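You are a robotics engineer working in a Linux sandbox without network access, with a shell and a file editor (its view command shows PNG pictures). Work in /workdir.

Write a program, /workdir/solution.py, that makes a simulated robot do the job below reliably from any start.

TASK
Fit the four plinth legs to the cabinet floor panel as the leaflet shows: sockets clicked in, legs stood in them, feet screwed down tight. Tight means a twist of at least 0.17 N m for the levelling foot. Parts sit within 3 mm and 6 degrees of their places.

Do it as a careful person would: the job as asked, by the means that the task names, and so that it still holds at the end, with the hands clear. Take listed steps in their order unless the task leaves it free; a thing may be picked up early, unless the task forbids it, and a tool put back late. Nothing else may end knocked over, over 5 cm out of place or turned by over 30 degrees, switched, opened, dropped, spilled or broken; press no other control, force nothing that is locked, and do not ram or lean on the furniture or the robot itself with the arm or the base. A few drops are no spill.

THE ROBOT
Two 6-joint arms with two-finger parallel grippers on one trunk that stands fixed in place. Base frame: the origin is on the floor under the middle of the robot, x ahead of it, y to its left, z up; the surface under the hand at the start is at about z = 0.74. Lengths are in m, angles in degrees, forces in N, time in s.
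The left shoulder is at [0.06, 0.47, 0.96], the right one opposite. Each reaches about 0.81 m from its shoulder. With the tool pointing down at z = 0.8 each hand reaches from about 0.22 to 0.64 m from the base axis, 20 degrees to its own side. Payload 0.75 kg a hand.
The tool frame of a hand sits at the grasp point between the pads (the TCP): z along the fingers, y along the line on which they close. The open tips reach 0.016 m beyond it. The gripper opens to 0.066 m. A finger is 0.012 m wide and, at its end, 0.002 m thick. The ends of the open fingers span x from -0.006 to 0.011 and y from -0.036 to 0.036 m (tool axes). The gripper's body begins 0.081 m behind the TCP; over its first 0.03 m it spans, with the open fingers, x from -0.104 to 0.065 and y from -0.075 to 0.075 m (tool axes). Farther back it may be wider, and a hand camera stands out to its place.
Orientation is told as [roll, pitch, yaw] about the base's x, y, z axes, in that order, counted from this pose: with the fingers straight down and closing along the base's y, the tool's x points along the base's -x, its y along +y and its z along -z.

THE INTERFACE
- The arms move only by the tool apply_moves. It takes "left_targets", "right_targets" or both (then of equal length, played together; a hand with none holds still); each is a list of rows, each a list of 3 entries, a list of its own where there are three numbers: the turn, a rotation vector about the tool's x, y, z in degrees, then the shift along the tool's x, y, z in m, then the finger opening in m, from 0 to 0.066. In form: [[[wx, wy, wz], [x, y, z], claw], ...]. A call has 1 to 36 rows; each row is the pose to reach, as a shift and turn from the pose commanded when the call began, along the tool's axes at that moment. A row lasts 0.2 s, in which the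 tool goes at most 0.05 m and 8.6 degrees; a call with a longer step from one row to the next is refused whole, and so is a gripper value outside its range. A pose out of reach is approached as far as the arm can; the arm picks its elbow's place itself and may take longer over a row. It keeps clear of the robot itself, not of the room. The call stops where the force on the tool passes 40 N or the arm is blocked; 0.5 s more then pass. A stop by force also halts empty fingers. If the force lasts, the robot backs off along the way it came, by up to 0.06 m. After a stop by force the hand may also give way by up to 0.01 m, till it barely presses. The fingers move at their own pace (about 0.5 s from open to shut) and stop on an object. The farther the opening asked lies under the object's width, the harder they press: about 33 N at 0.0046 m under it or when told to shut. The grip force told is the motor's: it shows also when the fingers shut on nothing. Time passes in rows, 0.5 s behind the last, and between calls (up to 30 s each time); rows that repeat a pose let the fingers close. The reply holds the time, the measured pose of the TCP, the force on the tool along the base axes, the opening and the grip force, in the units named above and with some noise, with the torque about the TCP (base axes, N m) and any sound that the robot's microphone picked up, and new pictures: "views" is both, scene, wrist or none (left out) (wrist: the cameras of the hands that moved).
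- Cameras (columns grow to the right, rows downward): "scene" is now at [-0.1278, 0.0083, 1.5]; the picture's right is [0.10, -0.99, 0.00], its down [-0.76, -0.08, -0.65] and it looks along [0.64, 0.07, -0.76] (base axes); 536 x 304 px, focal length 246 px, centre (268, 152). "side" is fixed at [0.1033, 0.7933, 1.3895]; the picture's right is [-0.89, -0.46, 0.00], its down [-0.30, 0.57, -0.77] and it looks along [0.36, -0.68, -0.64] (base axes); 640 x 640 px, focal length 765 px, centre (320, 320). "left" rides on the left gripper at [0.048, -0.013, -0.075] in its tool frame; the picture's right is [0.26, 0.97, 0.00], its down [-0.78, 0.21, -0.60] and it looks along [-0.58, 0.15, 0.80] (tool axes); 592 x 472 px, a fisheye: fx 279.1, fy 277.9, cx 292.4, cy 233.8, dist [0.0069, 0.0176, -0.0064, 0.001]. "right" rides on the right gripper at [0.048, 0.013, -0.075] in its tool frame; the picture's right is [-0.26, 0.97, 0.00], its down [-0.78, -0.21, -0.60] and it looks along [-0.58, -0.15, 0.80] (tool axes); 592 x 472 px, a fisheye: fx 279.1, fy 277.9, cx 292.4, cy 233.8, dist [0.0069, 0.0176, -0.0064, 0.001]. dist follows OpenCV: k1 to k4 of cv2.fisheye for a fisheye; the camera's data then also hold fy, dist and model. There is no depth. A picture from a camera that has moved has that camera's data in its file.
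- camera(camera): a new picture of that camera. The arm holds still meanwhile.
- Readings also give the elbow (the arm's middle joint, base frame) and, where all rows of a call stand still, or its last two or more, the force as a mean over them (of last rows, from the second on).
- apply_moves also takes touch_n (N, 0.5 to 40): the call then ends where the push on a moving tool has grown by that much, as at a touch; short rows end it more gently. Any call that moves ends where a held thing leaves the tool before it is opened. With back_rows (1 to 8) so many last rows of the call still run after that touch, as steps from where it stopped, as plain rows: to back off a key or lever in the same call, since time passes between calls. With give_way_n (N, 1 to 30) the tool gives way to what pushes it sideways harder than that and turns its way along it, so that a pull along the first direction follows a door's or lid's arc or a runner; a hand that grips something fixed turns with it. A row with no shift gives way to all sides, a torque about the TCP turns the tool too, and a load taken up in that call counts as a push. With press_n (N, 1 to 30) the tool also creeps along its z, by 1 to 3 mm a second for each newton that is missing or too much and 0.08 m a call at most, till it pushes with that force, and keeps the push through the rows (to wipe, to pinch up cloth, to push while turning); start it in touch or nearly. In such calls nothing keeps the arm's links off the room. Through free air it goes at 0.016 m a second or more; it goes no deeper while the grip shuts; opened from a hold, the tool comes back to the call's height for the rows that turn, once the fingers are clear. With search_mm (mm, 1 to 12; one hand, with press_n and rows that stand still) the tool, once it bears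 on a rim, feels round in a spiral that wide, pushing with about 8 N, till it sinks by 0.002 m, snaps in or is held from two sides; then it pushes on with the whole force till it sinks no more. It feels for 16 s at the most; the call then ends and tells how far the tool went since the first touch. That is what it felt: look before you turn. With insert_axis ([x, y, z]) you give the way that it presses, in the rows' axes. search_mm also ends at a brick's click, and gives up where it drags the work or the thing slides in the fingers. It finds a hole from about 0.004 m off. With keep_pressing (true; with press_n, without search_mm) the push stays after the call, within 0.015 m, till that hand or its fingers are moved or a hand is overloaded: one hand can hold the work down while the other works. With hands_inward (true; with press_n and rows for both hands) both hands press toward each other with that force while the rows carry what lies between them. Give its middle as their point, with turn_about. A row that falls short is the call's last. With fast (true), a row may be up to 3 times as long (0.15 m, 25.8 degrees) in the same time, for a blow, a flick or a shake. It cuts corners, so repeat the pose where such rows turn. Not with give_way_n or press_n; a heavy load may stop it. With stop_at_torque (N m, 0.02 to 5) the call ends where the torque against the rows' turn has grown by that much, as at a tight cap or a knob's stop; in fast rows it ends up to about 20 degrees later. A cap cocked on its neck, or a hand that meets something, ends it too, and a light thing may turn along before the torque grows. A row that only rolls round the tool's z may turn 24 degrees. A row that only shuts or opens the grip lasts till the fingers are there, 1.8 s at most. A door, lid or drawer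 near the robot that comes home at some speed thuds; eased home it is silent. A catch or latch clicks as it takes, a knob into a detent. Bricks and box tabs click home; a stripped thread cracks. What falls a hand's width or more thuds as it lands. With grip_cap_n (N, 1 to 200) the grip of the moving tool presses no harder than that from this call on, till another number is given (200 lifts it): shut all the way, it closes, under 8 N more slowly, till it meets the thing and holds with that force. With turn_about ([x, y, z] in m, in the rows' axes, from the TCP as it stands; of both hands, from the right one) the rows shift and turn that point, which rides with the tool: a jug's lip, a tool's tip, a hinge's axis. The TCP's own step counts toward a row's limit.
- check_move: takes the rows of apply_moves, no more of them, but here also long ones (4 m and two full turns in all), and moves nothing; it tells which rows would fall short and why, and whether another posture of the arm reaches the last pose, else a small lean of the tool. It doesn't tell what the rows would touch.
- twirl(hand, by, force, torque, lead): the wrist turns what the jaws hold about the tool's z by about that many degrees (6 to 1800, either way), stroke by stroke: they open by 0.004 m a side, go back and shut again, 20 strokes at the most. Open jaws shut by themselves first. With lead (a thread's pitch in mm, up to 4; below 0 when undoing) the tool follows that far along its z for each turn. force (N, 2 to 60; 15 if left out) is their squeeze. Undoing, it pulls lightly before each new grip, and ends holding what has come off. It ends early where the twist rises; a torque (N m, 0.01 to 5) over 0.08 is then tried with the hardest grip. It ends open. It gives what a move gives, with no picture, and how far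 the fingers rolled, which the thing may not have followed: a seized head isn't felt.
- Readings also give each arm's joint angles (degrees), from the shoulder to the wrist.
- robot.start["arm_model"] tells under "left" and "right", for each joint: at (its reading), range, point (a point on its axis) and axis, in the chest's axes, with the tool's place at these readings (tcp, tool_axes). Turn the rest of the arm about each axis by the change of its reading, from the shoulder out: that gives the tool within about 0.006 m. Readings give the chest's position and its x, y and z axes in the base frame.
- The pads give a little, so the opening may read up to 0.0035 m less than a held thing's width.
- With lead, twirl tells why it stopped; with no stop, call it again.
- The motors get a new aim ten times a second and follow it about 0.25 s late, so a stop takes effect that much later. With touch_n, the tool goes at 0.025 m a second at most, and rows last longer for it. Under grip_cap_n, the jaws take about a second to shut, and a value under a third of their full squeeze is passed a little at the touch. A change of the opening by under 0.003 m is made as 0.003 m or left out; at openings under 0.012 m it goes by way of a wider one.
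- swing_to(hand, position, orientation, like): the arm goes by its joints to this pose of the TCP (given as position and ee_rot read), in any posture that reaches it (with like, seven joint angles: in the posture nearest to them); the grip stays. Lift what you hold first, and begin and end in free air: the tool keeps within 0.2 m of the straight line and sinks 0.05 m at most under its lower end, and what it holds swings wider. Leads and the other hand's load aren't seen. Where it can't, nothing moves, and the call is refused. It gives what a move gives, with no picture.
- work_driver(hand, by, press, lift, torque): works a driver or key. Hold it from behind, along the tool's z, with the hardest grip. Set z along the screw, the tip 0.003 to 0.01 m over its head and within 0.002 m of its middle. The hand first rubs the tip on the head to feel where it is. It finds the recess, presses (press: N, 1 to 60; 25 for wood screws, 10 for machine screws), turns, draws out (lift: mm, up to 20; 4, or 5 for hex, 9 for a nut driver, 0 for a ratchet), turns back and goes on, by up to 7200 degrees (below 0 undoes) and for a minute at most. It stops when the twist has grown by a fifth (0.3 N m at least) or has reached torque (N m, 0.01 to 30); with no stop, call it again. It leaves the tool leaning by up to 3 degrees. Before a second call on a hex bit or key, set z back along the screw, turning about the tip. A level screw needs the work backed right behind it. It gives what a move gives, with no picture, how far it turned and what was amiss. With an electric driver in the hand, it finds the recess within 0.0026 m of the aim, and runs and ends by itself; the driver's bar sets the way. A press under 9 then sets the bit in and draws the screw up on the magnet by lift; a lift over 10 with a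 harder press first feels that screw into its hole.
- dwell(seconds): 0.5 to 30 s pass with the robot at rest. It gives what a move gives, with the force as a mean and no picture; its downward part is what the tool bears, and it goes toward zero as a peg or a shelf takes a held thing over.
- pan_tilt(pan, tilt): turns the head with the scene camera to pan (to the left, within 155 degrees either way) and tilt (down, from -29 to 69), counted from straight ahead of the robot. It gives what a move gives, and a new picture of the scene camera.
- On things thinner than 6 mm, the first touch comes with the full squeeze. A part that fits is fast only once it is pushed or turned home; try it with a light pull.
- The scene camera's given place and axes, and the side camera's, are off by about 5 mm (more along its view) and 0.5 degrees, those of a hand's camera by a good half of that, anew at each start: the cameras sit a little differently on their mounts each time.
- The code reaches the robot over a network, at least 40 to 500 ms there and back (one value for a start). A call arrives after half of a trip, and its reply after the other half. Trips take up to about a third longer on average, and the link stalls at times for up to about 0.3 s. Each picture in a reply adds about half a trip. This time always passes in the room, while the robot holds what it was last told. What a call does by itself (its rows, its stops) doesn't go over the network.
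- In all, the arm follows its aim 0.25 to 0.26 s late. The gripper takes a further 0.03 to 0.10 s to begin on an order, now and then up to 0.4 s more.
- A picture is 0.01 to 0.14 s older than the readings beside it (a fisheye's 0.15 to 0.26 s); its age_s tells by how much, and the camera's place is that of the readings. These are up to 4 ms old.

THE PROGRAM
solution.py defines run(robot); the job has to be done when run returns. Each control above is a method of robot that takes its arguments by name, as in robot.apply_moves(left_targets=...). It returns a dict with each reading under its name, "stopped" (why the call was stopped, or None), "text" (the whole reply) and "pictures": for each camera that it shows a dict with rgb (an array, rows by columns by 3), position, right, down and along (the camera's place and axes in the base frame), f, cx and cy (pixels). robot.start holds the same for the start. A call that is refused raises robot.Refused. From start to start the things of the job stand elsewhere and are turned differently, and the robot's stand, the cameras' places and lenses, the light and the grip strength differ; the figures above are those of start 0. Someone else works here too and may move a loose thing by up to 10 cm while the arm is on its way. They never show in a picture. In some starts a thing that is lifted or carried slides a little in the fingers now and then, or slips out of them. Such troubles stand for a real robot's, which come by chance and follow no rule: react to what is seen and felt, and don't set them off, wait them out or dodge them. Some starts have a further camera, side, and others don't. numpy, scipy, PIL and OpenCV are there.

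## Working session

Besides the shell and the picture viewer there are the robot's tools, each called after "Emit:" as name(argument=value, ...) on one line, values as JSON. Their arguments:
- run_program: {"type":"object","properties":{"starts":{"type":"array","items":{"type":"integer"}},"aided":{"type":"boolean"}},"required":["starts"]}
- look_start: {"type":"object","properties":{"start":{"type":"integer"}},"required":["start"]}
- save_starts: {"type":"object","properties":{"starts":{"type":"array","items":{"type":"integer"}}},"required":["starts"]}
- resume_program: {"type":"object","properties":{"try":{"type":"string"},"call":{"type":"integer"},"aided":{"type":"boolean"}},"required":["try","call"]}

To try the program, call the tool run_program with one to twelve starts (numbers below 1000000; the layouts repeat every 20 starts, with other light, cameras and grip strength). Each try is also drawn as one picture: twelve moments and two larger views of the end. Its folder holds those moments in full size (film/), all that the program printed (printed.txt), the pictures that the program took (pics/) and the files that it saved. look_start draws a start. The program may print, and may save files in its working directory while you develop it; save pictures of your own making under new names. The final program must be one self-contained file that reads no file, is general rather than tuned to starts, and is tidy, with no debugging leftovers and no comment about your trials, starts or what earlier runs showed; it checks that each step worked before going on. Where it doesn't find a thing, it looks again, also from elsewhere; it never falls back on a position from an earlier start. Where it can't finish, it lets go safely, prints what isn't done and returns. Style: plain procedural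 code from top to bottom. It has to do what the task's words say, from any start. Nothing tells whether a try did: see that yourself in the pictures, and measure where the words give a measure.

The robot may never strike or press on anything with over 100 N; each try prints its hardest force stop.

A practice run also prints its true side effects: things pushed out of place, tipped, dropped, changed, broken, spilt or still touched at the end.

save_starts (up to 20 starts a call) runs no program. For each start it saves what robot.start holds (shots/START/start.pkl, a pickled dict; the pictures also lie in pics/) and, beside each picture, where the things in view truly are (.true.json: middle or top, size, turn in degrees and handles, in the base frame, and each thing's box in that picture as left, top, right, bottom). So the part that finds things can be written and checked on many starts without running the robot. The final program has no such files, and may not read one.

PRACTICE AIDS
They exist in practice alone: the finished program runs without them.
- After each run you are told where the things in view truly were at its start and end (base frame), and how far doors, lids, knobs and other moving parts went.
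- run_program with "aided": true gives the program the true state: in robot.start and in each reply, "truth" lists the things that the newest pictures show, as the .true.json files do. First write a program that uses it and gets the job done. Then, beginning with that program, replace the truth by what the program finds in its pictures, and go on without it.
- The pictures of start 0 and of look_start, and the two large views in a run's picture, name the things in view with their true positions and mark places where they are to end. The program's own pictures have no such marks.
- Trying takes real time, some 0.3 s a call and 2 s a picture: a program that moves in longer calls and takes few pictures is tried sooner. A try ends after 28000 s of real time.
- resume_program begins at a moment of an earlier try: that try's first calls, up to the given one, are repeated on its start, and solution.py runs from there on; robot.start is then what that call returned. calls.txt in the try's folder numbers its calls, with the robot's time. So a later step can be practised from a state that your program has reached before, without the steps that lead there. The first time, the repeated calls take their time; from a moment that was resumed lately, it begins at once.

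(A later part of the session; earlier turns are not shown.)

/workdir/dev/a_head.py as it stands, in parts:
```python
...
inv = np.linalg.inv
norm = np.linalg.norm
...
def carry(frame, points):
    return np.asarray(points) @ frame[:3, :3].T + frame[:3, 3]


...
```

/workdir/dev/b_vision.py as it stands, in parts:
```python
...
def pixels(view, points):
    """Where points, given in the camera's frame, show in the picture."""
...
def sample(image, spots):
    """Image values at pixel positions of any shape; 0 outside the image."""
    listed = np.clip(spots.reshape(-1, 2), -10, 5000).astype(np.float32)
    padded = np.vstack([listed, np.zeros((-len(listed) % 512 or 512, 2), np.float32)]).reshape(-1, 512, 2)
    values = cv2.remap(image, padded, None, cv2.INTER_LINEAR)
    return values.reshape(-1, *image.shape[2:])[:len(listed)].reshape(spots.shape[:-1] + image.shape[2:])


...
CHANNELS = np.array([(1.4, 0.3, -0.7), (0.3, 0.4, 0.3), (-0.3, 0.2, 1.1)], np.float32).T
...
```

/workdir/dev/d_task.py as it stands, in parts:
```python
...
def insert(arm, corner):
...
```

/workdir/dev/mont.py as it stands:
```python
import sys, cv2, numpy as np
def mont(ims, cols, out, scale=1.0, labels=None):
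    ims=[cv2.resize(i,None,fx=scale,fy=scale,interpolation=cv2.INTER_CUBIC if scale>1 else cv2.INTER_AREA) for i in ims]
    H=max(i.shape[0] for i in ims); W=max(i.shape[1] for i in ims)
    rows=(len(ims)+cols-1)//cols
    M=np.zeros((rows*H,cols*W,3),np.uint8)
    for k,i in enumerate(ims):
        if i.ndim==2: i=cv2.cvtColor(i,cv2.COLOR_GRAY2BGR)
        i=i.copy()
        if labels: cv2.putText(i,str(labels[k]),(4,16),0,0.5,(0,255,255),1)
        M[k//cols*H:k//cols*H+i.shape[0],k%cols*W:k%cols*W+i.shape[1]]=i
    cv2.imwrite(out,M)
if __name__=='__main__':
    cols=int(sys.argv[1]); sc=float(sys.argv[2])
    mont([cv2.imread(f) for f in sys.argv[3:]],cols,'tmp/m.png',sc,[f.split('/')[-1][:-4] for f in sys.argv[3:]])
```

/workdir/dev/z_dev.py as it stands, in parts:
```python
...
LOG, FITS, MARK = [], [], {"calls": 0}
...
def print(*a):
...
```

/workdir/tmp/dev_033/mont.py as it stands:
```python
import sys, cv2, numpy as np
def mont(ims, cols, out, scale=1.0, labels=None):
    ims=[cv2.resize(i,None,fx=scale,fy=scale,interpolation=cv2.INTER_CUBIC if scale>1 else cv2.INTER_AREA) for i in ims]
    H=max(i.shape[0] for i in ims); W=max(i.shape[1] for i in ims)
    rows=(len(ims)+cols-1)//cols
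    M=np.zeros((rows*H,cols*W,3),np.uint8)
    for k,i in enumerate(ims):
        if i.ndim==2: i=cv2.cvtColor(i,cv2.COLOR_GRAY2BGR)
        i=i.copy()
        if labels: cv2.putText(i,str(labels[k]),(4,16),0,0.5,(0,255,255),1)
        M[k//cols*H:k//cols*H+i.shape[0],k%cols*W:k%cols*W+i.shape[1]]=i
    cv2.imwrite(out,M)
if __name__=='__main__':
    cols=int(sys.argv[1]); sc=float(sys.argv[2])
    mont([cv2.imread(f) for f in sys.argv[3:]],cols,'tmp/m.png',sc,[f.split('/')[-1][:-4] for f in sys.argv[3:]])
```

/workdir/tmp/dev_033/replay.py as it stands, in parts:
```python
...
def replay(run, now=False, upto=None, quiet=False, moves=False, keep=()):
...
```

Emit:
run_program(starts=[42,44,47,51,53,57,49,50,52,55,40,59], aided=true)

```text
start 42: the program ran to its end; ended at 1594 s after 841 calls; force stops 0; side effects: none; picture: runs/037_start42/film.png
truly, at the start (base frame, m): cabinet floor panel middle [0.506, 0.053, 0.749], turned -92.0 degrees; plinth leg middle [0.631, 0.46, 0.796], turned -82.0 degrees; plinth leg middle [0.564, -0.33, 0.796], turned -115.0 degrees; plinth leg middle [0.643, 0.379, 0.796], turned -82.0 degrees; plinth leg middle [0.53, -0.404, 0.796], turned -115.0 degrees; leg socket middle [0.463, 0.436, 0.776], turned -82.0 degrees; levelling foot middle [0.547, 0.448, 0.764], turned -82.0 degrees; leg socket middle [0.41, -0.259, 0.776], turned -115.0 degrees; levelling foot middle [0.487, -0.294, 0.764], turned -115.0 degrees; leg socket middle [0.475, 0.354, 0.776], turned -82.0 degrees; levelling foot middle [0.559, 0.367, 0.764], turned -82.0 degrees; leg socket middle [0.375, -0.333, 0.776], turned -115.0 degrees; levelling foot middle [0.453, -0.369, 0.764], turned -115.0 degrees; parts rack middle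 [0.553, 0.407, 0.754], turned -82.0 degrees
truly, at the end (base frame, m): cabinet floor panel middle [0.502, 0.041, 0.749], turned -106.0 degrees; plinth leg middle [0.464, 0.212, 0.816], turned -105.0 degrees; plinth leg middle [0.539, -0.13, 0.816], turned -106.0 degrees; plinth leg middle [0.622, 0.169, 0.816], turned -105.0 degrees; plinth leg middle [0.381, -0.086, 0.816], turned -106.0 degrees; leg socket middle [0.622, 0.169, 0.767], turned -105.0 degrees; levelling foot middle [0.464, 0.212, 0.865], turned -76.0 degrees; leg socket middle [0.381, -0.086, 0.767], turned -106.0 degrees; levelling foot middle [0.539, -0.13, 0.865], turned -104.0 degrees; leg socket middle [0.464, 0.213, 0.767], turned -106.0 degrees; levelling foot middle [0.622, 0.169, 0.865], turned -75.0 degrees; leg socket middle [0.539, -0.13, 0.767], turned -106.0 degrees; levelling foot middle [0.381, -0.086, 0.865], turned -106.0 degrees; parts rack middle [0.461, -0.337, 0.754], turned -113.0 degrees; parts rack middle [0.542, 0.409, 0.754], turned -82.0 degrees
Done: four legs are fitted.

start 44: the program ran to its end; ended at 1706 s after 821 calls; force stops 0; side effects: none; picture: runs/037_start44/film.png
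truly, at the start (base frame, m): cabinet floor panel middle [0.481, 0.043, 0.749], turned -95.0 degrees; plinth leg middle [0.649, 0.417, 0.796], turned -90.0 degrees; plinth leg middle [0.564, -0.28, 0.796], turned -92.0 degrees; plinth leg middle [0.649, 0.335, 0.796], turned -90.0 degrees; plinth leg middle [0.562, -0.362, 0.796], turned -92.0 degrees; leg socket middle [0.479, 0.418, 0.776], turned -90.0 degrees; levelling foot middle [0.564, 0.417, 0.764], turned -90.0 degrees; leg socket middle [0.394, -0.275, 0.776], turned -92.0 degrees; levelling foot middle [0.479, -0.277, 0.764], turned -92.0 degrees; leg socket middle [0.479, 0.336, 0.776], turned -90.0 degrees; levelling foot middle [0.564, 0.335, 0.764], turned -90.0 degrees; leg socket middle [0.392, -0.357, 0.776], turned -92.0 degrees; levelling foot middle [0.477, -0.359, 0.764], turned -92.0 degrees; parts rack middle [0.564, 0.376, 0.754], turned -90.0 degrees; parts rack middle [0.478, -0.318, 0.754], turned -92.0 degrees
truly, at the end (base frame, m): cabinet floor panel middle [0.483, 0.041, 0.749], turned -103.0 degrees; plinth leg middle [0.436, 0.21, 0.816], turned -101.0 degrees; plinth leg middle [0.529, -0.128, 0.816], turned -103.0 degrees; plinth leg middle [0.596, 0.175, 0.816], turned -103.0 degrees; plinth leg middle [0.369, -0.092, 0.816], turned -103.0 degrees; leg socket middle [0.597, 0.175, 0.767], turned -103.0 degrees; levelling foot middle [0.436, 0.21, 0.865], turned -102.0 degrees; leg socket middle [0.369, -0.092, 0.767], turned -103.0 degrees; levelling foot middle [0.529, -0.128, 0.865], turned -103.0 degrees; leg socket middle [0.437, 0.211, 0.767], turned -102.0 degrees; levelling foot middle [0.596, 0.175, 0.865], turned -102.0 degrees; leg socket middle [0.529, -0.128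, 0.767], turned -103.0 degrees; levelling foot middle [0.369, -0.092, 0.865], turned -102.0 degrees; parts rack middle [0.471, -0.322, 0.754], turned -92.0 degrees; parts rack middle [0.553, 0.378, 0.754], turned -90.0 degrees
Done: four legs are fitted.

start 47: the program ran to its end; ended at 1569 s after 857 calls; force stops 0; side effects: none; picture: runs/037_start47/film.png
truly, at the start (base frame, m): cabinet floor panel middle [0.53, 0.029, 0.749], turned -92.0 degrees; plinth leg middle [0.669, 0.441, 0.796], turned -104.0 degrees; plinth leg middle [0.568, -0.282, 0.796], turned -92.0 degrees; plinth leg middle [0.65, 0.361, 0.796], turned -104.0 degrees; plinth leg middle [0.565, -0.363, 0.796], turned -92.0 degrees; leg socket middle [0.504, 0.481, 0.776], turned -104.0 degrees; levelling foot middle [0.587, 0.461, 0.764], turned -104.0 degrees; leg socket middle [0.398, -0.276, 0.776], turned -92.0 degrees; levelling foot middle [0.483, -0.279, 0.764], turned -92.0 degrees; leg socket middle [0.485, 0.402, 0.776], turned -104.0 degrees; levelling foot middle [0.567, 0.381, 0.764], turned -104.0 degrees; leg socket middle [0.395, -0.358, 0.776], turned -92.0 degrees; levelling foot middle [0.48, -0.361, 0.764], turned -92.0 degrees; parts rack middle [0.577, 0.421, 0.754], turned -104.0 degrees; parts rack middle [0.482, -0.32, 0.754], turned -92.0 degrees
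truly, at the end (base frame, m): cabinet floor panel middle [0.531, 0.032, 0.749], turned -105.0 degrees; plinth leg middle [0.493, 0.202, 0.816], turned -105.0 degrees; plinth leg middle [0.568, -0.14, 0.816], turned -106.0 degrees; plinth leg middle [0.651, 0.159, 0.816], turned -105.0 degrees; plinth leg middle [0.41, -0.096, 0.816], turned -106.0 degrees; leg socket middle [0.651, 0.159, 0.767], turned -105.0 degrees; levelling foot middle [0.493, 0.202, 0.865], turned -106.0 degrees; leg socket middle [0.411, -0.096, 0.767], turned -106.0 degrees; levelling foot middle [0.568, -0.14, 0.865], turned -105.0 degrees; leg socket middle [0.493, 0.203, 0.767], turned -105.0 degrees; levelling foot middle [0.651, 0.159, 0.865], turned -104.0 degrees; leg socket middle [0.569, -0.14, 0.767], turned -106.0 degrees; levelling foot middle [0.41, -0.096, 0.865], turned -105.0 degrees; parts rack middle [0.475, -0.322, 0.754], turned -92.0 degrees; parts rack middle [0.566, 0.425, 0.754], turned -104.0 degrees
Done: four legs are fitted.

start 51: the program ran to its end; ended at 1836 s after 856 calls; force stops 0; side effects: none; picture: runs/037_start51/film.png
truly, at the start (base frame, m): cabinet floor panel middle [0.526, 0.059, 0.749], turned -95.0 degrees; plinth leg middle [0.544, 0.439, 0.796], turned -86.0 degrees; plinth leg middle [0.608, -0.267, 0.796], turned -90.0 degrees; plinth leg middle [0.549, 0.357, 0.796], turned -86.0 degrees; plinth leg middle [0.609, -0.349, 0.796], turned -90.0 degrees; leg socket middle [0.374, 0.428, 0.776], turned -86.0 degrees; levelling foot middle [0.459, 0.433, 0.764], turned -86.0 degrees; leg socket middle [0.438, -0.268, 0.776], turned -90.0 degrees; levelling foot middle [0.523, -0.268, 0.764], turned -90.0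 degrees; leg socket middle [0.379, 0.346, 0.776], turned -86.0 degrees; levelling foot middle [0.464, 0.352, 0.764], turned -86.0 degrees; leg socket middle [0.439, -0.35, 0.776], turned -90.0 degrees; levelling foot middle [0.524, -0.35, 0.764], turned -90.0 degrees; parts rack middle [0.461, 0.393, 0.754], turned -86.0 degrees; parts rack middle [0.524, -0.309, 0.754], turned -90.0 degrees
truly, at the end (base frame, m): cabinet floor panel middle [0.522, 0.03, 0.749], turned -104.0 degrees; plinth leg middle [0.479, 0.2, 0.816], turned -104.0 degrees; plinth leg middle [0.564, -0.14, 0.816], turned -104.0 degrees; plinth leg middle [0.638, 0.161, 0.816], turned -103.0 degrees; plinth leg middle [0.405, -0.1, 0.816], turned -104.0 degrees; leg socket middle [0.639, 0.161, 0.767], turned -103.0 degrees; levelling foot middle [0.479, 0.2, 0.865], turned -74.0 degrees; leg socket middle [0.405, -0.1, 0.767], turned -104.0 degrees; levelling foot middle [0.564, -0.14, 0.865], turned -74.0 degrees; leg socket middle [0.48, 0.201, 0.767], turned -104.0 degrees; levelling foot middle [0.638, 0.161, 0.865], turned -74.0 degrees; leg socket middle [0.564, -0.14, 0.767], turned -104.0 degrees; levelling foot middle [0.405, -0.1, 0.865], turned -76.0 degrees; parts rack middle [0.455, 0.394, 0.754], turned -87.0 degrees; parts rack middle [0.515, -0.312, 0.754], turned -89.0 degrees
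Done: four legs are fitted.

start 53: the program ran to its end; ended at 1739 s after 894 calls; force stops 0; side effects: none; picture: runs/037_start53/film.png
truly, at the start (base frame, m): cabinet floor panel middle [0.542, 0.037, 0.749], turned -93.0 degrees; plinth leg middle [0.562, 0.406, 0.796], turned -105.0 degrees; plinth leg middle [0.589, -0.25, 0.796], turned -78.0 degrees; plinth leg middle [0.541, 0.327, 0.796], turned -105.0 degrees; plinth leg middle [0.606, -0.33, 0.796], turned -78.0 degrees; leg socket middle [0.398, 0.45, 0.776], turned -105.0 degrees; levelling foot middle [0.48, 0.428, 0.764], turned -105.0 degrees; leg socket middle [0.423, -0.286, 0.776], turned -78.0 degrees; levelling foot middle [0.506, -0.268, 0.764], turned -78.0 degrees; leg socket middle [0.377, 0.371, 0.776], turned -105.0 degrees; levelling foot middle [0.459, 0.349, 0.764], turned -105.0 degrees; leg socket middle [0.44, -0.366, 0.776], turned -78.0 degrees; levelling foot middle [0.523, -0.348, 0.764], turned -78.0 degrees; parts rack middle [0.469, 0.389, 0.754], turned -105.0 degrees; parts rack middle [0.514, -0.308, 0.754], turned -78.0 degrees
truly, at the end (base frame, m): cabinet floor panel middle [0.558, 0.035, 0.749], turned -102.0 degrees; plinth leg middle [0.509, 0.203, 0.816], turned -102.0 degrees; plinth leg middle [0.607, -0.133, 0.816], turned -43.0 degrees; plinth leg middle [0.669, 0.17, 0.816], turned -102.0 degrees; plinth leg middle [0.446, -0.1, 0.816], turned -102.0 degrees; leg socket middle [0.67, 0.17, 0.767], turned -102.0 degrees; levelling foot middle [0.509, 0.203, 0.865], turned -101.0 degrees; leg socket middle [0.447, -0.1, 0.767], turned -102.0 degrees; levelling foot middle [0.607, -0.133, 0.865], turned -73.0 degrees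; leg socket middle [0.509, 0.203, 0.767], turned -102.0 degrees; levelling foot middle [0.669, 0.17, 0.865], turned -101.0 degrees; leg socket middle [0.607, -0.133, 0.767], turned -103.0 degrees; levelling foot middle [0.446, -0.1, 0.865], turned -72.0 degrees; parts rack middle [0.462, 0.391, 0.754], turned -105.0 degrees; parts rack middle [0.509, -0.31, 0.754], turned -77.0 degrees
Done: four legs are fitted.

start 57: the program ran to its end; ended at 1564 s after 867 calls; force stops 0; side effects: none; picture: runs/037_start57/film.png
truly, at the start (base frame, m): cabinet floor panel middle [0.532, 0.059, 0.749], turned -93.0 degrees; plinth leg middle [0.589, 0.442, 0.796], turned -86.0 degrees; plinth leg middle [0.589, -0.239, 0.796], turned -83.0 degrees; plinth leg middle [0.594, 0.36, 0.796], turned -86.0 degrees; plinth leg middle [0.598, -0.321, 0.796], turned -83.0 degrees; leg socket middle [0.42, 0.431, 0.776], turned -86.0 degrees; levelling foot middle [0.504, 0.436, 0.764], turned -86.0 degrees; leg socket middle [0.42, -0.259, 0.776], turned -83.0 degrees; levelling foot middle [0.504, -0.249, 0.764], turned -83.0 degrees; leg socket middle [0.425, 0.349, 0.776], turned -86.0 degrees; levelling foot middle [0.51, 0.354, 0.764], turned -86.0 degrees; leg socket middle [0.429, -0.34, 0.776], turned -83.0 degrees; levelling foot middle [0.514, -0.33, 0.764], turned -83.0 degrees; parts rack middle [0.507, 0.395, 0.754], turned -86.0 degrees
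truly, at the end (base frame, m): cabinet floor panel middle [0.564, 0.039, 0.749], turned -100.0 degrees; plinth leg middle [0.51, 0.206, 0.816], turned -100.0 degrees; plinth leg middle [0.617, -0.128, 0.816], turned -100.0 degrees; plinth leg middle [0.671, 0.177, 0.816], turned -100.0 degrees; plinth leg middle [0.455, -0.099, 0.816], turned -100.0 degrees; leg socket middle [0.672, 0.177, 0.767], turned -100.0 degrees; levelling foot middle [0.51, 0.206, 0.865], turned -68.0 degrees; leg socket middle [0.456, -0.099, 0.767], turned -100.0 degrees; levelling foot middle [0.617, -0.128, 0.865], turned -70.0 degrees; leg socket middle [0.51, 0.206, 0.767], turned -100.0 degrees; levelling foot middle [0.671, 0.177, 0.865], turned -70.0 degrees; leg socket middle [0.617, -0.128, 0.767], turned -100.0 degrees; levelling foot middle [0.455, -0.099, 0.865], turned -71.0 degrees; parts rack middle [0.502, 0.396, 0.754], turned -86.0 degrees; parts rack middle [0.503, -0.292, 0.754], turned -83.0 degrees
Done: four legs are fitted.

start 49: the program ran to its end; ended at 1766 s after 868 calls; force stops 0; side effects: none; picture: runs/037_start49/film.png
truly, at the start (base frame, m): cabinet floor panel middle [0.472, 0.041, 0.749], turned -89.0 degrees; plinth leg middle [0.609, 0.445, 0.796], turned -85.0 degrees; plinth leg middle [0.5, -0.29, 0.796], turned -94.0 degrees; plinth leg middle [0.617, 0.363, 0.796], turned -85.0 degrees; plinth leg middle [0.494, -0.372, 0.796], turned -94.0 degrees; leg socket middle [0.44, 0.43, 0.776], turned -85.0 degrees; levelling foot middle [0.525, 0.437, 0.764], turned -85.0 degrees; leg socket middle [0.33, -0.278, 0.776], turned -94.0 degrees; levelling foot middle [0.415, -0.284, 0.764], turned -94.0 degrees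; leg socket middle [0.448, 0.348, 0.776], turned -85.0 degrees; levelling foot middle [0.532, 0.356, 0.764], turned -85.0 degrees; leg socket middle [0.325, -0.36, 0.776], turned -94.0 degrees; levelling foot middle [0.409, -0.366, 0.764], turned -94.0 degrees; parts rack middle [0.529, 0.396, 0.754], turned -85.0 degrees; parts rack middle [0.412, -0.325, 0.754], turned -94.0 degrees
truly, at the end (base frame, m): cabinet floor panel middle [0.47, 0.041, 0.749], turned -106.0 degrees; plinth leg middle [0.433, 0.212, 0.816], turned -106.0 degrees; plinth leg middle [0.507, -0.13, 0.816], turned -106.0 degrees; plinth leg middle [0.591, 0.169, 0.816], turned -105.0 degrees; plinth leg middle [0.35, -0.086, 0.816], turned -106.0 degrees; leg socket middle [0.591, 0.169, 0.767], turned -105.0 degrees; levelling foot middle [0.433, 0.212, 0.865], turned -76.0 degrees; leg socket middle [0.35, -0.086, 0.767], turned -106.0 degrees; levelling foot middle [0.507, -0.13, 0.865], turned -105.0 degrees; leg socket middle [0.433, 0.213, 0.767], turned -106.0 degrees; levelling foot middle [0.591, 0.169, 0.865], turned -76.0 degrees; leg socket middle [0.508, -0.13, 0.767], turned -106.0 degrees; levelling foot middle [0.35, -0.086, 0.865], turned -106.0 degrees; parts rack middle [0.407, -0.328, 0.754], turned -94.0 degrees; parts rack middle [0.524, 0.397, 0.754], turned -85.0 degrees
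Done: four legs are fitted.

start 50: the program ran to its end; ended at 1482 s after 818 calls; force stops 0; side effects: none; picture: runs/037_start50/film.png
truly, at the start (base frame, m): cabinet floor panel middle [0.467, 0.057, 0.749], turned -92.0 degrees; plinth leg middle [0.635, 0.458, 0.796], turned -80.0 degrees; plinth leg middle [0.499, -0.267, 0.796], turned -87.0 degrees; plinth leg middle [0.649, 0.377, 0.796], turned -80.0 degrees; plinth leg middle [0.503, -0.349, 0.796], turned -87.0 degrees; leg socket middle [0.468, 0.428, 0.776], turned -80.0 degrees; levelling foot middle [0.552, 0.443, 0.764], turned -80.0 degrees; leg socket middle [0.329, -0.277, 0.776], turned -87.0 degrees; levelling foot middle [0.414, -0.272, 0.764], turned -87.0 degrees; leg socket middle [0.482, 0.348, 0.776], turned -80.0 degrees; levelling foot middle [0.566, 0.362, 0.764], turned -80.0 degrees; leg socket middle [0.334, -0.359, 0.776], turned -87.0 degrees; levelling foot middle [0.418, -0.354, 0.764], turned -87.0 degrees; parts rack middle [0.559, 0.403, 0.754], turned -80.0 degrees; parts rack middle [0.416, -0.313, 0.754], turned -87.0 degrees; leaflet middle [0.78, -0.015, 0.873], turned -88.0 degrees
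truly, at the end (base frame, m): cabinet floor panel middle [0.463, 0.054, 0.749], turned -103.0 degrees; plinth leg middle [0.417, 0.223, 0.816], turned -103.0 degrees; plinth leg middle [0.509, -0.116, 0.816], turned -103.0 degrees; plinth leg middle [0.577, 0.187, 0.816], turned -103.0 degrees; plinth leg middle [0.349, -0.079, 0.816], turned -103.0 degrees; leg socket middle [0.578, 0.187, 0.767], turned -103.0 degrees; levelling foot middle [0.417, 0.223, 0.865], turned -72.0 degrees; leg socket middle [0.349, -0.079, 0.767], turned -103.0 degrees; levelling foot middle [0.509, -0.116, 0.865], turned -73.0 degrees; leg socket middle [0.418, 0.223, 0.767], turned -103.0 degrees; levelling foot middle [0.577, 0.187, 0.865], turned -73.0 degrees; leg socket middle [0.509, -0.116, 0.767], turned -103.0 degrees; levelling foot middle [0.349, -0.079, 0.865], turned -75.0 degrees; parts rack middle [0.411, -0.316, 0.754], turned -87.0 degrees; parts rack middle [0.552, 0.405, 0.754], turned -80.0 degrees
Done: four legs are fitted.

start 52: the program ran to its end; ended at 390 s after 280 calls; force stops 0; side effects: none; picture: runs/037_start52/film.png
truly, at the start (base frame, m): cabinet floor panel middle [0.471, 0.016, 0.749], turned -85.0 degrees; plinth leg middle [0.577, 0.413, 0.796], turned -80.0 degrees; plinth leg middle [0.551, -0.274, 0.796], turned -65.0 degrees; plinth leg middle [0.591, 0.333, 0.796], turned -80.0 degrees; plinth leg middle [0.586, -0.348, 0.796], turned -65.0 degrees; leg socket middle [0.409, 0.383, 0.776], turned -80.0 degrees; levelling foot middle [0.493, 0.398, 0.764], turned -80.0 degrees; leg socket middle [0.397, -0.345, 0.776], turned -65.0 degrees; levelling foot middle [0.474, -0.309, 0.764], turned -65.0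 degrees; leg socket middle [0.424, 0.302, 0.776], turned -80.0 degrees; levelling foot middle [0.508, 0.318, 0.764], turned -80.0 degrees; leg socket middle [0.431, -0.419, 0.776], turned -65.0 degrees; levelling foot middle [0.508, -0.384, 0.764], turned -65.0 degrees; parts rack middle [0.5, 0.358, 0.754], turned -80.0 degrees; parts rack middle [0.491, -0.346, 0.754], turned -65.0 degrees
truly, at the end (base frame, m): cabinet floor panel middle [0.405, -0.02, 0.749], turned -81.0 degrees; plinth leg middle [0.577, 0.414, 0.796], turned -80.0 degrees; plinth leg middle [0.551, -0.274, 0.796], turned -65.0 degrees; plinth leg middle [0.59, 0.333, 0.796], turned -80.0 degrees; plinth leg middle [0.586, -0.348, 0.796], turned -65.0 degrees; leg socket middle [0.462, 0.145, 0.767], turned -81.0 degrees; levelling foot middle [0.493, 0.4, 0.764], turned -80.0 degrees; leg socket middle [0.348, -0.186, 0.767], turned -81.0 degrees; levelling foot middle [0.474, -0.309, 0.764], turned -65.0 degrees; leg socket middle [0.3, 0.12, 0.767], turned -81.0 degrees; levelling foot middle [0.507, 0.319, 0.764], turned -80.0 degrees; leg socket middle [0.51, -0.161, 0.767], turned -81.0 degrees; levelling foot middle [0.508, -0.384, 0.764], turned -65.0 degrees; parts rack middle [0.5, 0.359, 0.754], turned -80.0 degrees; parts rack middle [0.491, -0.346, 0.754], turned -65.0 degrees; leaflet middle [0.801, 0.021, 0.873], turned -99.0 degrees
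Not done: no leg could be taken from the rack 278 4

start 55: the program ran to its end; ended at 1593 s after 835 calls; force stops 0; side effects: none; picture: runs/037_start55/film.png
truly, at the start (base frame, m): cabinet floor panel middle [0.501, 0.049, 0.749], turned -82.0 degrees; plinth leg middle [0.584, 0.453, 0.796], turned -92.0 degrees; plinth leg middle [0.567, -0.304, 0.796], turned -97.0 degrees; plinth leg middle [0.582, 0.371, 0.796], turned -92.0 degrees; plinth leg middle [0.557, -0.386, 0.796], turned -97.0 degrees; leg socket middle [0.414, 0.457, 0.776], turned -92.0 degrees; levelling foot middle [0.499, 0.455, 0.764], turned -92.0 degrees; leg socket middle [0.398, -0.284, 0.776], turned -97.0 degrees; levelling foot middle [0.482, -0.294, 0.764], turned -97.0 degrees; leg socket middle [0.412, 0.376, 0.776], turned -92.0 degrees; levelling foot middle [0.497, 0.373, 0.764], turned -92.0 degrees; leg socket middle [0.388, -0.366, 0.776], turned -97.0 degrees; levelling foot middle [0.473, -0.376, 0.764], turned -97.0 degrees; parts rack middle [0.498, 0.414, 0.754], turned -92.0 degrees
truly, at the end (base frame, m): cabinet floor panel middle [0.499, 0.043, 0.749], turned -105.0 degrees; plinth leg middle [0.459, 0.214, 0.816], turned -105.0 degrees; plinth leg middle [0.537, -0.127, 0.816], turned -105.0 degrees; plinth leg middle [0.618, 0.172, 0.816], turned -105.0 degrees; plinth leg middle [0.379, -0.085, 0.816], turned -105.0 degrees; leg socket middle [0.618, 0.172, 0.767], turned -105.0 degrees; levelling foot middle [0.459, 0.214, 0.865], turned -105.0 degrees; leg socket middle [0.379, -0.085, 0.767], turned -105.0 degrees; levelling foot middle [0.537, -0.127, 0.865], turned -105.0 degrees; leg socket middle [0.46, 0.214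, 0.767], turned -105.0 degrees; levelling foot middle [0.618, 0.172, 0.865], turned -106.0 degrees; leg socket middle [0.538, -0.128, 0.767], turned -105.0 degrees; levelling foot middle [0.379, -0.085, 0.865], turned -105.0 degrees; parts rack middle [0.486, 0.416, 0.754], turned -92.0 degrees; parts rack middle [0.469, -0.337, 0.754], turned -96.0 degrees
Done: four legs are fitted.

start 40: the program ran to its end; ended at 1642 s after 845 calls; force stops 0; side effects: none; picture: runs/037_start40/film.png
truly, at the start (base frame, m): cabinet floor panel middle [0.529, 0.058, 0.749], turned -81.0 degrees; plinth leg middle [0.558, 0.435, 0.796], turned -107.0 degrees; plinth leg middle [0.542, -0.249, 0.796], turned -77.0 degrees; plinth leg middle [0.534, 0.357, 0.796], turned -107.0 degrees; plinth leg middle [0.56, -0.329, 0.796], turned -77.0 degrees; leg socket middle [0.395, 0.485, 0.776], turned -107.0 degrees; levelling foot middle [0.477, 0.46, 0.764], turned -107.0 degrees; leg socket middle [0.376, -0.287, 0.776], turned -77.0 degrees; levelling foot middle [0.459, -0.268, 0.764], turned -77.0 degrees; leg socket middle [0.371, 0.407, 0.776], turned -107.0 degrees; levelling foot middle [0.452, 0.382, 0.764], turned -107.0 degrees; leg socket middle [0.394, -0.367, 0.776], turned -77.0 degrees; levelling foot middle [0.477, -0.348, 0.764], turned -77.0 degrees; parts rack middle [0.468, -0.308, 0.754], turned -77.0 degrees; parts rack middle [0.464, 0.421, 0.754], turned -107.0 degrees
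truly, at the end (base frame, m): cabinet floor panel middle [0.559, 0.03, 0.749], turned -105.0 degrees; plinth leg middle [0.519, 0.201, 0.816], turned -105.0 degrees; plinth leg middle [0.599, -0.14, 0.816], turned -45.0 degrees; plinth leg middle [0.677, 0.16, 0.816], turned -104.0 degrees; plinth leg middle [0.441, -0.098, 0.816], turned -45.0 degrees; leg socket middle [0.678, 0.16, 0.767], turned -104.0 degrees; levelling foot middle [0.519, 0.201, 0.865], turned -105.0 degrees; leg socket middle [0.441, -0.099, 0.767], turned -105.0 degrees; levelling foot middle [0.599, -0.14, 0.865], turned -75.0 degrees; leg socket middle [0.519, 0.201, 0.767], turned -105.0 degrees; levelling foot middle [0.677, 0.16, 0.865], turned -105.0 degrees; leg socket middle [0.6, -0.14, 0.767], turned -105.0 degrees; levelling foot middle [0.441, -0.098, 0.865], turned -75.0 degrees; parts rack middle [0.457, 0.422, 0.754], turned -107.0 degrees; parts rack middle [0.459, -0.31, 0.754], turned -77.0 degrees
Done: four legs are fitted.

start 59: the program ran to its end; ended at 1585 s after 858 calls; force stops 0; side effects: none; picture: runs/037_start59/film.png
truly, at the start (base frame, m): cabinet floor panel middle [0.478, 0.042, 0.749], turned -92.0 degrees; plinth leg middle [0.52, 0.45, 0.796], turned -103.0 degrees; plinth leg middle [0.653, -0.305, 0.796], turned -103.0 degrees; plinth leg middle [0.503, 0.37, 0.796], turned -103.0 degrees; plinth leg middle [0.634, -0.385, 0.796], turned -103.0 degrees; leg socket middle [0.355, 0.487, 0.776], turned -103.0 degrees; levelling foot middle [0.437, 0.468, 0.764], turned -103.0 degrees; leg socket middle [0.488, -0.266, 0.776], turned -103.0 degrees; levelling foot middle [0.57, -0.285, 0.764], turned -103.0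 degrees; leg socket middle [0.337, 0.407, 0.776], turned -103.0 degrees; levelling foot middle [0.42, 0.388, 0.764], turned -103.0 degrees; leg socket middle [0.469, -0.346, 0.776], turned -103.0 degrees; levelling foot middle [0.552, -0.365, 0.764], turned -103.0 degrees; parts rack middle [0.429, 0.428, 0.754], turned -103.0 degrees; parts rack middle [0.561, -0.325, 0.754], turned -103.0 degrees
truly, at the end (base frame, m): cabinet floor panel middle [0.479, 0.049, 0.749], turned -106.0 degrees; plinth leg middle [0.442, 0.221, 0.816], turned -105.0 degrees; plinth leg middle [0.515, -0.122, 0.816], turned -106.0 degrees; plinth leg middle [0.599, 0.176, 0.816], turned -105.0 degrees; plinth leg middle [0.357, -0.077, 0.816], turned -106.0 degrees; leg socket middle [0.6, 0.176, 0.767], turned -105.0 degrees; levelling foot middle [0.442, 0.221, 0.865], turned -105.0 degrees; leg socket middle [0.358, -0.077, 0.767], turned -106.0 degrees; levelling foot middle [0.515, -0.122, 0.865], turned -105.0 degrees; leg socket middle [0.442, 0.221, 0.767], turned -106.0 degrees; levelling foot middle [0.599, 0.176, 0.865], turned -107.0 degrees; leg socket middle [0.515, -0.122, 0.767], turned -106.0 degrees; levelling foot middle [0.357, -0.077, 0.865], turned -105.0 degrees; parts rack middle [0.424, 0.43, 0.754], turned -102.0 degrees; parts rack middle [0.553, -0.326, 0.754], turned -104.0 degrees
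Done: four legs are fitted.
```

```bash
cd /workdir; cp solution.py tmp/sol_037.py; python3 dev/ev.py 037 2>&1 | grep -v "moved panel" | cut -c1-170 | head -70; tail -n 26 runs/037_start52/trace.txt | cut -c1-130
```

```text
== 037_start40 ['Done: four legs are fitted.']
== 037_start42 ['Done: four legs are fitted.']
== 037_start44 ['Done: four legs are fitted.']
== 037_start47 ['Done: four legs are fitted.']
 374 L  held leg [-0.7 0.2 -0.7] [-3.8 -0.3 -8.1] 99 0.96 1 32.30 
 564 R    move 10 [0.0 0.0 0.0] [10, [-0.003, 0.002, 1.0], 4] -> [466.1 -109.2 908.0] [0.9 -1.6 -0.9] F [-0.3 -0.7 9.2] g 50.20 the right tool went since the first touch:
== 037_start49 ['Done: four legs are fitted.']
 547 R    move 10 [0.0 0.0 0.0] [10, [-0.004, 0.002, 1.0], 4] -> [446.1 -107.0 908.5] [0.4 -0.6 0.5] F [-0.4 1.5 8.6] g 49.90 the right tool went since the first touch: [
 554 R  held foot [-1.3 0.1 1.5] [0.6 3.0 -0.0] 41 0.82 1 49.90 
 558 R  held foot [-1.0 -0.0 -1.1] [-0.1 4.1 -0.2] 50 1.00 1 49.90 
 567 R    move 10 [0.0 0.0 0.0] [10, [0.12, -0.007, 0.993], 4] -> [439.2 -94.9 909.1] [1.1 -8.0 0.6] F [1.5 0.4 9.8] g 49.90 the right tool went since the first touch: [0
 575 R  held foot [-1.0 0.1 -0.1] [0.3 3.5 -0.6] 45 0.90 1 49.90 
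== 037_start50 ['Done: four legs are fitted.']
     heard 114 thud
 124 L  find panel <478.5 76.1 yaw -1.1> 42 0.14 2 trim [-0.0 0.0 -0.3] FAILED
== 037_start51 ['Done: four legs are fitted.']
== 037_start52 ['Not done: no leg could be taken from the rack 278 4']
 226 R  held socket [0.7 -0.1 2.3] [0.1 5.6 -0.1] 43 0.96 1 36.00 
 229 R  held socket [-1.2 0.0 0.3] [0.1 3.5 0.2] 45 1.00 1 36.00 
 253 L  find rack <496.5 350.6 yaw 8.6> 179 0.67 2 trim [-0.5 0.2 1.9] FAILED
 256 L  part leg <1.5 2.2 0.0 yaw -6.8> 69 0.62 FAILED
 263 L  find rack <496.4 350.6 yaw 8.7> 185 0.69 2 trim [-0.5 0.2 1.8] FAILED
 263 L  part leg <1.8 0.0 0.0 yaw -2.6> 61 0.54 FAILED
 270 L  find rack <496.5 350.3 yaw 8.7> 180 0.68 2 trim [-0.5 0.1 1.7] FAILED
 270 L  part leg <2.6 -0.4 0.0 yaw -2.9> 56 0.50 FAILED
 278 L  find rack <496.2 350.8 yaw 8.6> 177 0.67 2 trim [-0.5 0.2 1.5] FAILED
 278 L  part leg <3.3 -1.7 0.0 yaw 3.7> 72 0.64 FAILED
== 037_start53 ['Done: four legs are fitted.']
 200 L    move 10 [0.0 0.0 0.0] [10, [-0.004, 0.001, 1.0], 4] -> [537.1 185.9 792.6] [-0.3 -1.3 -12.2] F [4.6 2.7 7.5] g 35.80 the left tool went since the first touch: [
 248 R  held socket [0.6 -0.1 3.5] [-0.1 3.0 -0.0] 43 1.00 1 35.80 
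 321 R  part leg <1.2 -0.4 0.0 yaw 2.1> 78 0.70 FAILED
 345 R  held leg [-0.9 0.1 4.3] [-5.3 -1.8 -17.0] 89 0.84 4 32.50 
 372 L  find rack <468.5 385.0 yaw -16.4> 124 0.72 2 trim [-0.1 0.4 1.6] FAILED
 426 R  held leg [-0.9 -0.3 1.1] [3.9 -0.1 9.9] 115 0.98 1 32.40 
 478 L    move 10 [0.0 0.0 0.0] [10, [-0.006, 0.001, 1.0], 4] -> [543.0 179.0 908.6] [-1.0 -1.5 0.5] F [2.7 -2.3 10.7] g 50.20 the left tool went since the first touch: [
== 037_start55 ['Done: four legs are fitted.']
== 037_start57 ['Done: four legs are fitted.']
 860 L    move 6 [-14.7 25.0 7.2]  -> [408.4 -8.7 768.2] [-1.0 -0.1 -14.2] F [1.7 -2.4 -0.1] g 65.90 stopped in row 6 (left hand): the arm was blocked (hand on something 
== 037_start59 ['Done: four legs are fitted.']
 225 R    move 4 [0.0 0.0 0.0]  -> [461.5 -348.8 791.0] [0.1 0.7 -14.1] F [-0.5 0.3 -0.5] g 36.10 stopped in row 4 (right hand): the held thing left the tool
 332 R    move 10 [0.0 0.0 0.0] [10, [0.341, 0.001, 0.94], 4] -> [463.5 -99.6 870.8] [2.3 -21.2 4.6] F [-4.1 -1.0 10.1] g 32.50 the right tool went since the first touch:
 239 R    move 10 [0.0 0.0 0.0] [5, [0.152, -0.003, 0.988]] -> [509.6 -156.0 784.0] [0.8 -9.1 8.8] F [-4.2 -2.7 9.3] g 36.00 
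 244 R  find panel <408.1 -14.4 yaw 8.8> 158 0.99 1 trim [0.2 -0.2 0.1] 
 244 R  seated socket <0.0 0.1 -0.3 yaw 0.1 lean 0.4> 64 0.96 
 244 -    truth leg socket [0.51, -0.161, 0.767] -81.00 0 [0.747, 0.786]
 250 L  search rack <500.3 350.6 yaw 8.8> 0.86 0.98
 250 L  find rack <497.4 350.7 yaw 8.7> 307 0.77 2 trim [-0.4 0.1 1.0] 
 253 L  find rack <496.5 350.6 yaw 8.6> 179 0.67 2 trim [-0.5 0.2 1.9] FAILED
 253 L  part leg <-1.2 0.6 0.0 yaw -7.1> 79 0.71 
 256 L  part leg <1.5 2.2 0.0 yaw -6.8> 69 0.62 FAILED
 256 L take leg -1 (1, 1) [0.0 -20.0 0.0]
 260 L  search rack <497.4 350.7 yaw 8.7> 0.86 0.96
 260 L  find rack <496.9 351.3 yaw 8.7> 316 0.80 2 trim [-0.4 0.2 0.7] 
 263 L  find rack <496.4 350.6 yaw 8.7> 185 0.69 2 trim [-0.5 0.2 1.8] FAILED
 263 L  part leg <1.8 0.0 0.0 yaw -2.6> 61 0.54 FAILED
 263 L take leg -1 (1, 1) [0.0 -20.0 0.0]
 267 L  search rack <496.9 351.3 yaw 8.7> 0.87 0.96
 267 L  find rack <496.2 350.4 yaw 8.8> 296 0.75 2 trim [-0.4 0.3 0.7] 
 270 L  find rack <496.5 350.3 yaw 8.7> 180 0.68 2 trim [-0.5 0.1 1.7] FAILED
 270 L  part leg <2.6 -0.4 0.0 yaw -2.9> 56 0.50 FAILED
 270 L take leg -1 (1, 1) [0.0 -20.0 0.0]
 275 L  search rack <496.2 350.4 yaw 8.8> 0.87 0.98
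 275 L  find rack <496.7 350.9 yaw 8.8> 326 0.82 2 trim [-0.4 0.3 0.7] 
 278 L  find rack <496.2 350.8 yaw 8.6> 177 0.67 2 trim [-0.5 0.2 1.5] FAILED
 278 L  part leg <3.3 -1.7 0.0 yaw 3.7> 72 0.64 FAILED
 278 L take leg -1 (1, 1) [0.0 -20.0 0.0]
Not done: no leg could be taken from the rack 278 4
```

```bash
cd /workdir; python3 dev/replay.py 037_start52 --last 253 256 263 270 && echo ok
```

```text
ok
```

View /workdir/tmp/m.png

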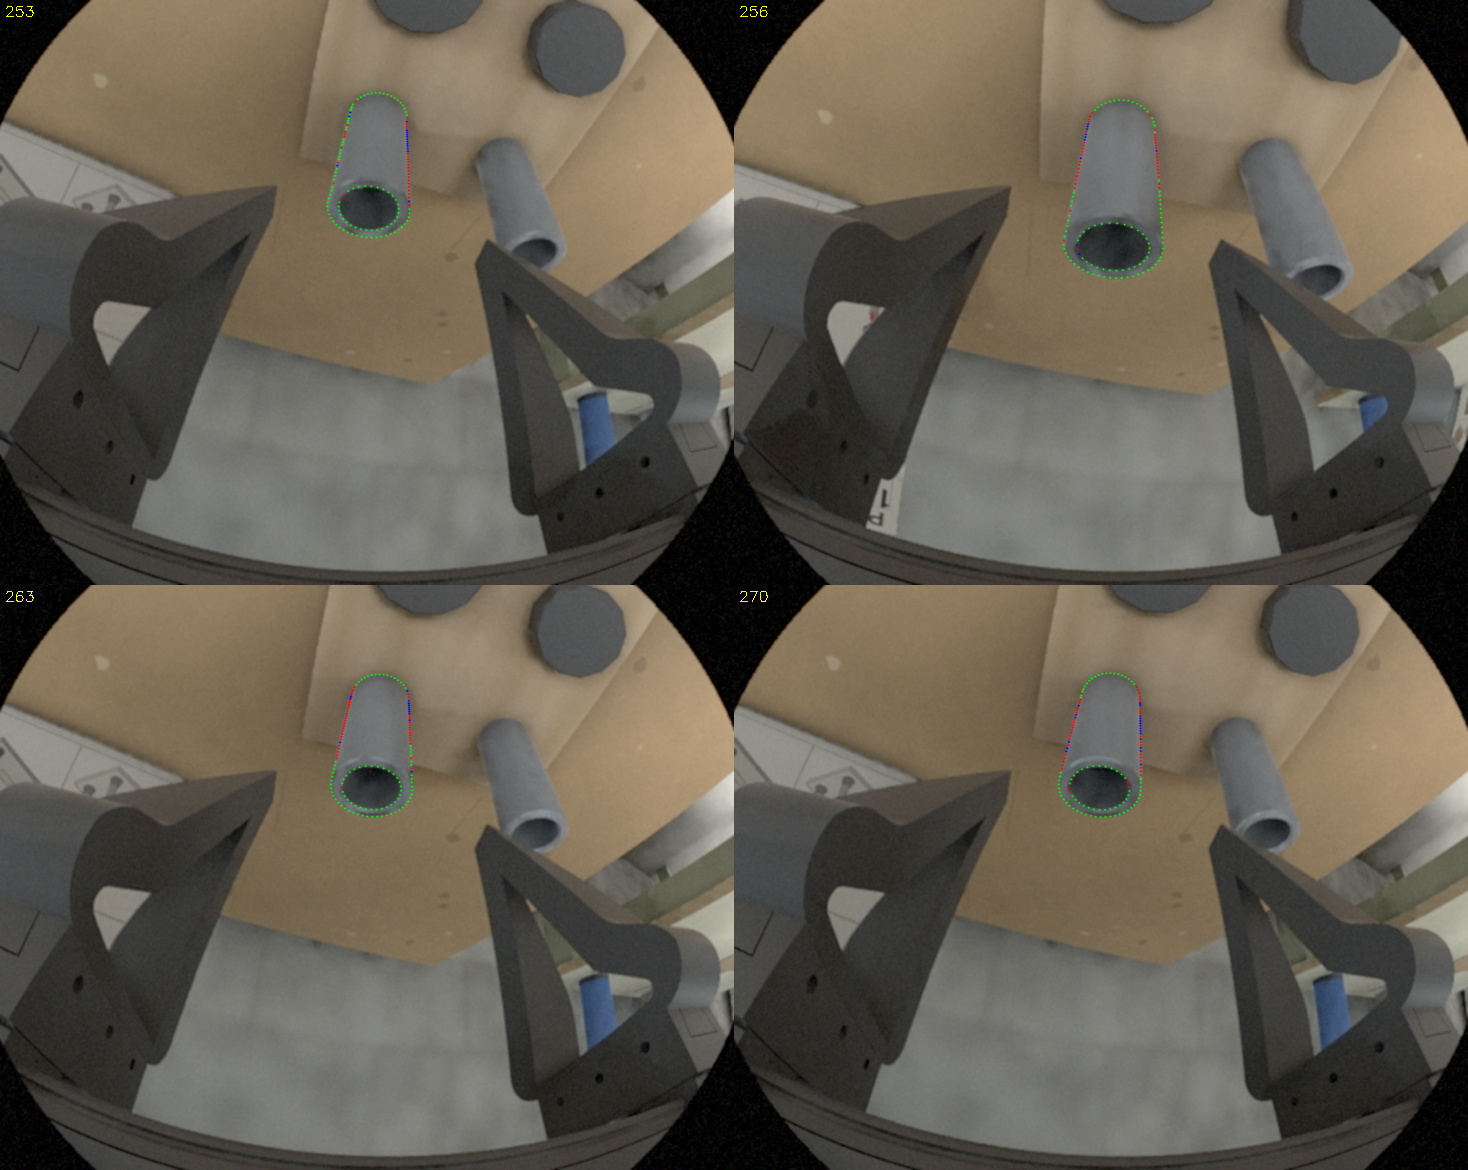

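```bash
cd /workdir; cat > tmp/prof.py <<'E'
import sys; sys.path.insert(0,'/workdir/dev')
import replay as R, numpy as np
m,L=R.replay('037_start52',upto=263,quiet=True,keep=[263])
_,view,rows,targets,weight,err,frame=m.FITS[-1]
sp=m.pixels(view,m.carry(frame,rows[:,:3]))
side=np.abs(rows[:,5])>0.9
print(err[side].round(1)); 
img=view['image']@np.linalg.inv(m.CHANNELS.astype(float)).astype(np.float32)
for i in np.where(side)[0][[8,24,40,56]]:
    o=m.pixels(view,m.carry(frame,rows[i,:3]+1e-4*rows[i,6:9]))-sp[i]; o/=np.linalg.norm(o)
    pr=m.sample(img,sp[i]+np.arange(-5,6)[:,None]*o)
    print(sp[i].round(),'\n r',pr[:,0].round(2),'\n b',pr[:,2].round(2),'\n A',(pr@m.CHANNELS[:,0]).round(2))
E
python3 tmp/prof.py
```

```text
[ 2.1  2.1  2.1  2.1  2.1  2.1  2.1  2.   2.1  1.9  1.8  1.6  1.4  1.5  1.4  1.5  1.4  1.1  0.9  0.8  0.7  0.9  1.4  0.8  0.4  1.3  2.1  0.3 -0.3 -0.7 -0.9 -1.   1.3  1.7  2.2  1.7  1.7  1.8  1.6
  1.4  1.5  1.9  1.4  1.6  2.1  1.8  1.5  1.5  1.7  1.8  1.5  1.7  1.7  2.3  1.6  1.1  1.6  1.7  1.8  0.7  0.7  0.2 -0.2 -0.2]
[330. 109.] 
 r [0.76 0.75 0.74 0.79 0.81 0.82 0.77 0.73 0.75 0.76 0.78] 
 b [0.69 0.69 0.67 0.69 0.67 0.63 0.51 0.43 0.42 0.43 0.44] 
 A [0.79 0.78 0.78 0.84 0.88 0.93 0.92 0.9  0.93 0.94 0.97]
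[331. 145.] 
 r [0.7  0.68 0.69 0.71 0.73 0.74 0.71 0.68 0.71 0.73 0.74] 
 b [0.64 0.62 0.6  0.6  0.59 0.54 0.47 0.37 0.35 0.37 0.39] 
 A [0.73 0.72 0.74 0.77 0.81 0.85 0.86 0.86 0.91 0.93 0.94]
[280.  99.] 
 r [0.73 0.73 0.75 0.76 0.79 0.77 0.7  0.65 0.66 0.66 0.66] 
 b [0.7  0.7  0.7  0.72 0.72 0.66 0.53 0.41 0.39 0.38 0.37] 
 A [0.74 0.75 0.78 0.78 0.82 0.84 0.81 0.79 0.81 0.81 0.82]
[272. 134.] 
 r [0.71 0.74 0.75 0.76 0.8  0.84 0.73 0.64 0.63 0.64 0.65] 
 b [0.72 0.73 0.75 0.75 0.76 0.72 0.54 0.36 0.31 0.3  0.3 ] 
 A [0.71 0.75 0.75 0.76 0.82 0.91 0.84 0.79 0.81 0.84 0.86]
```

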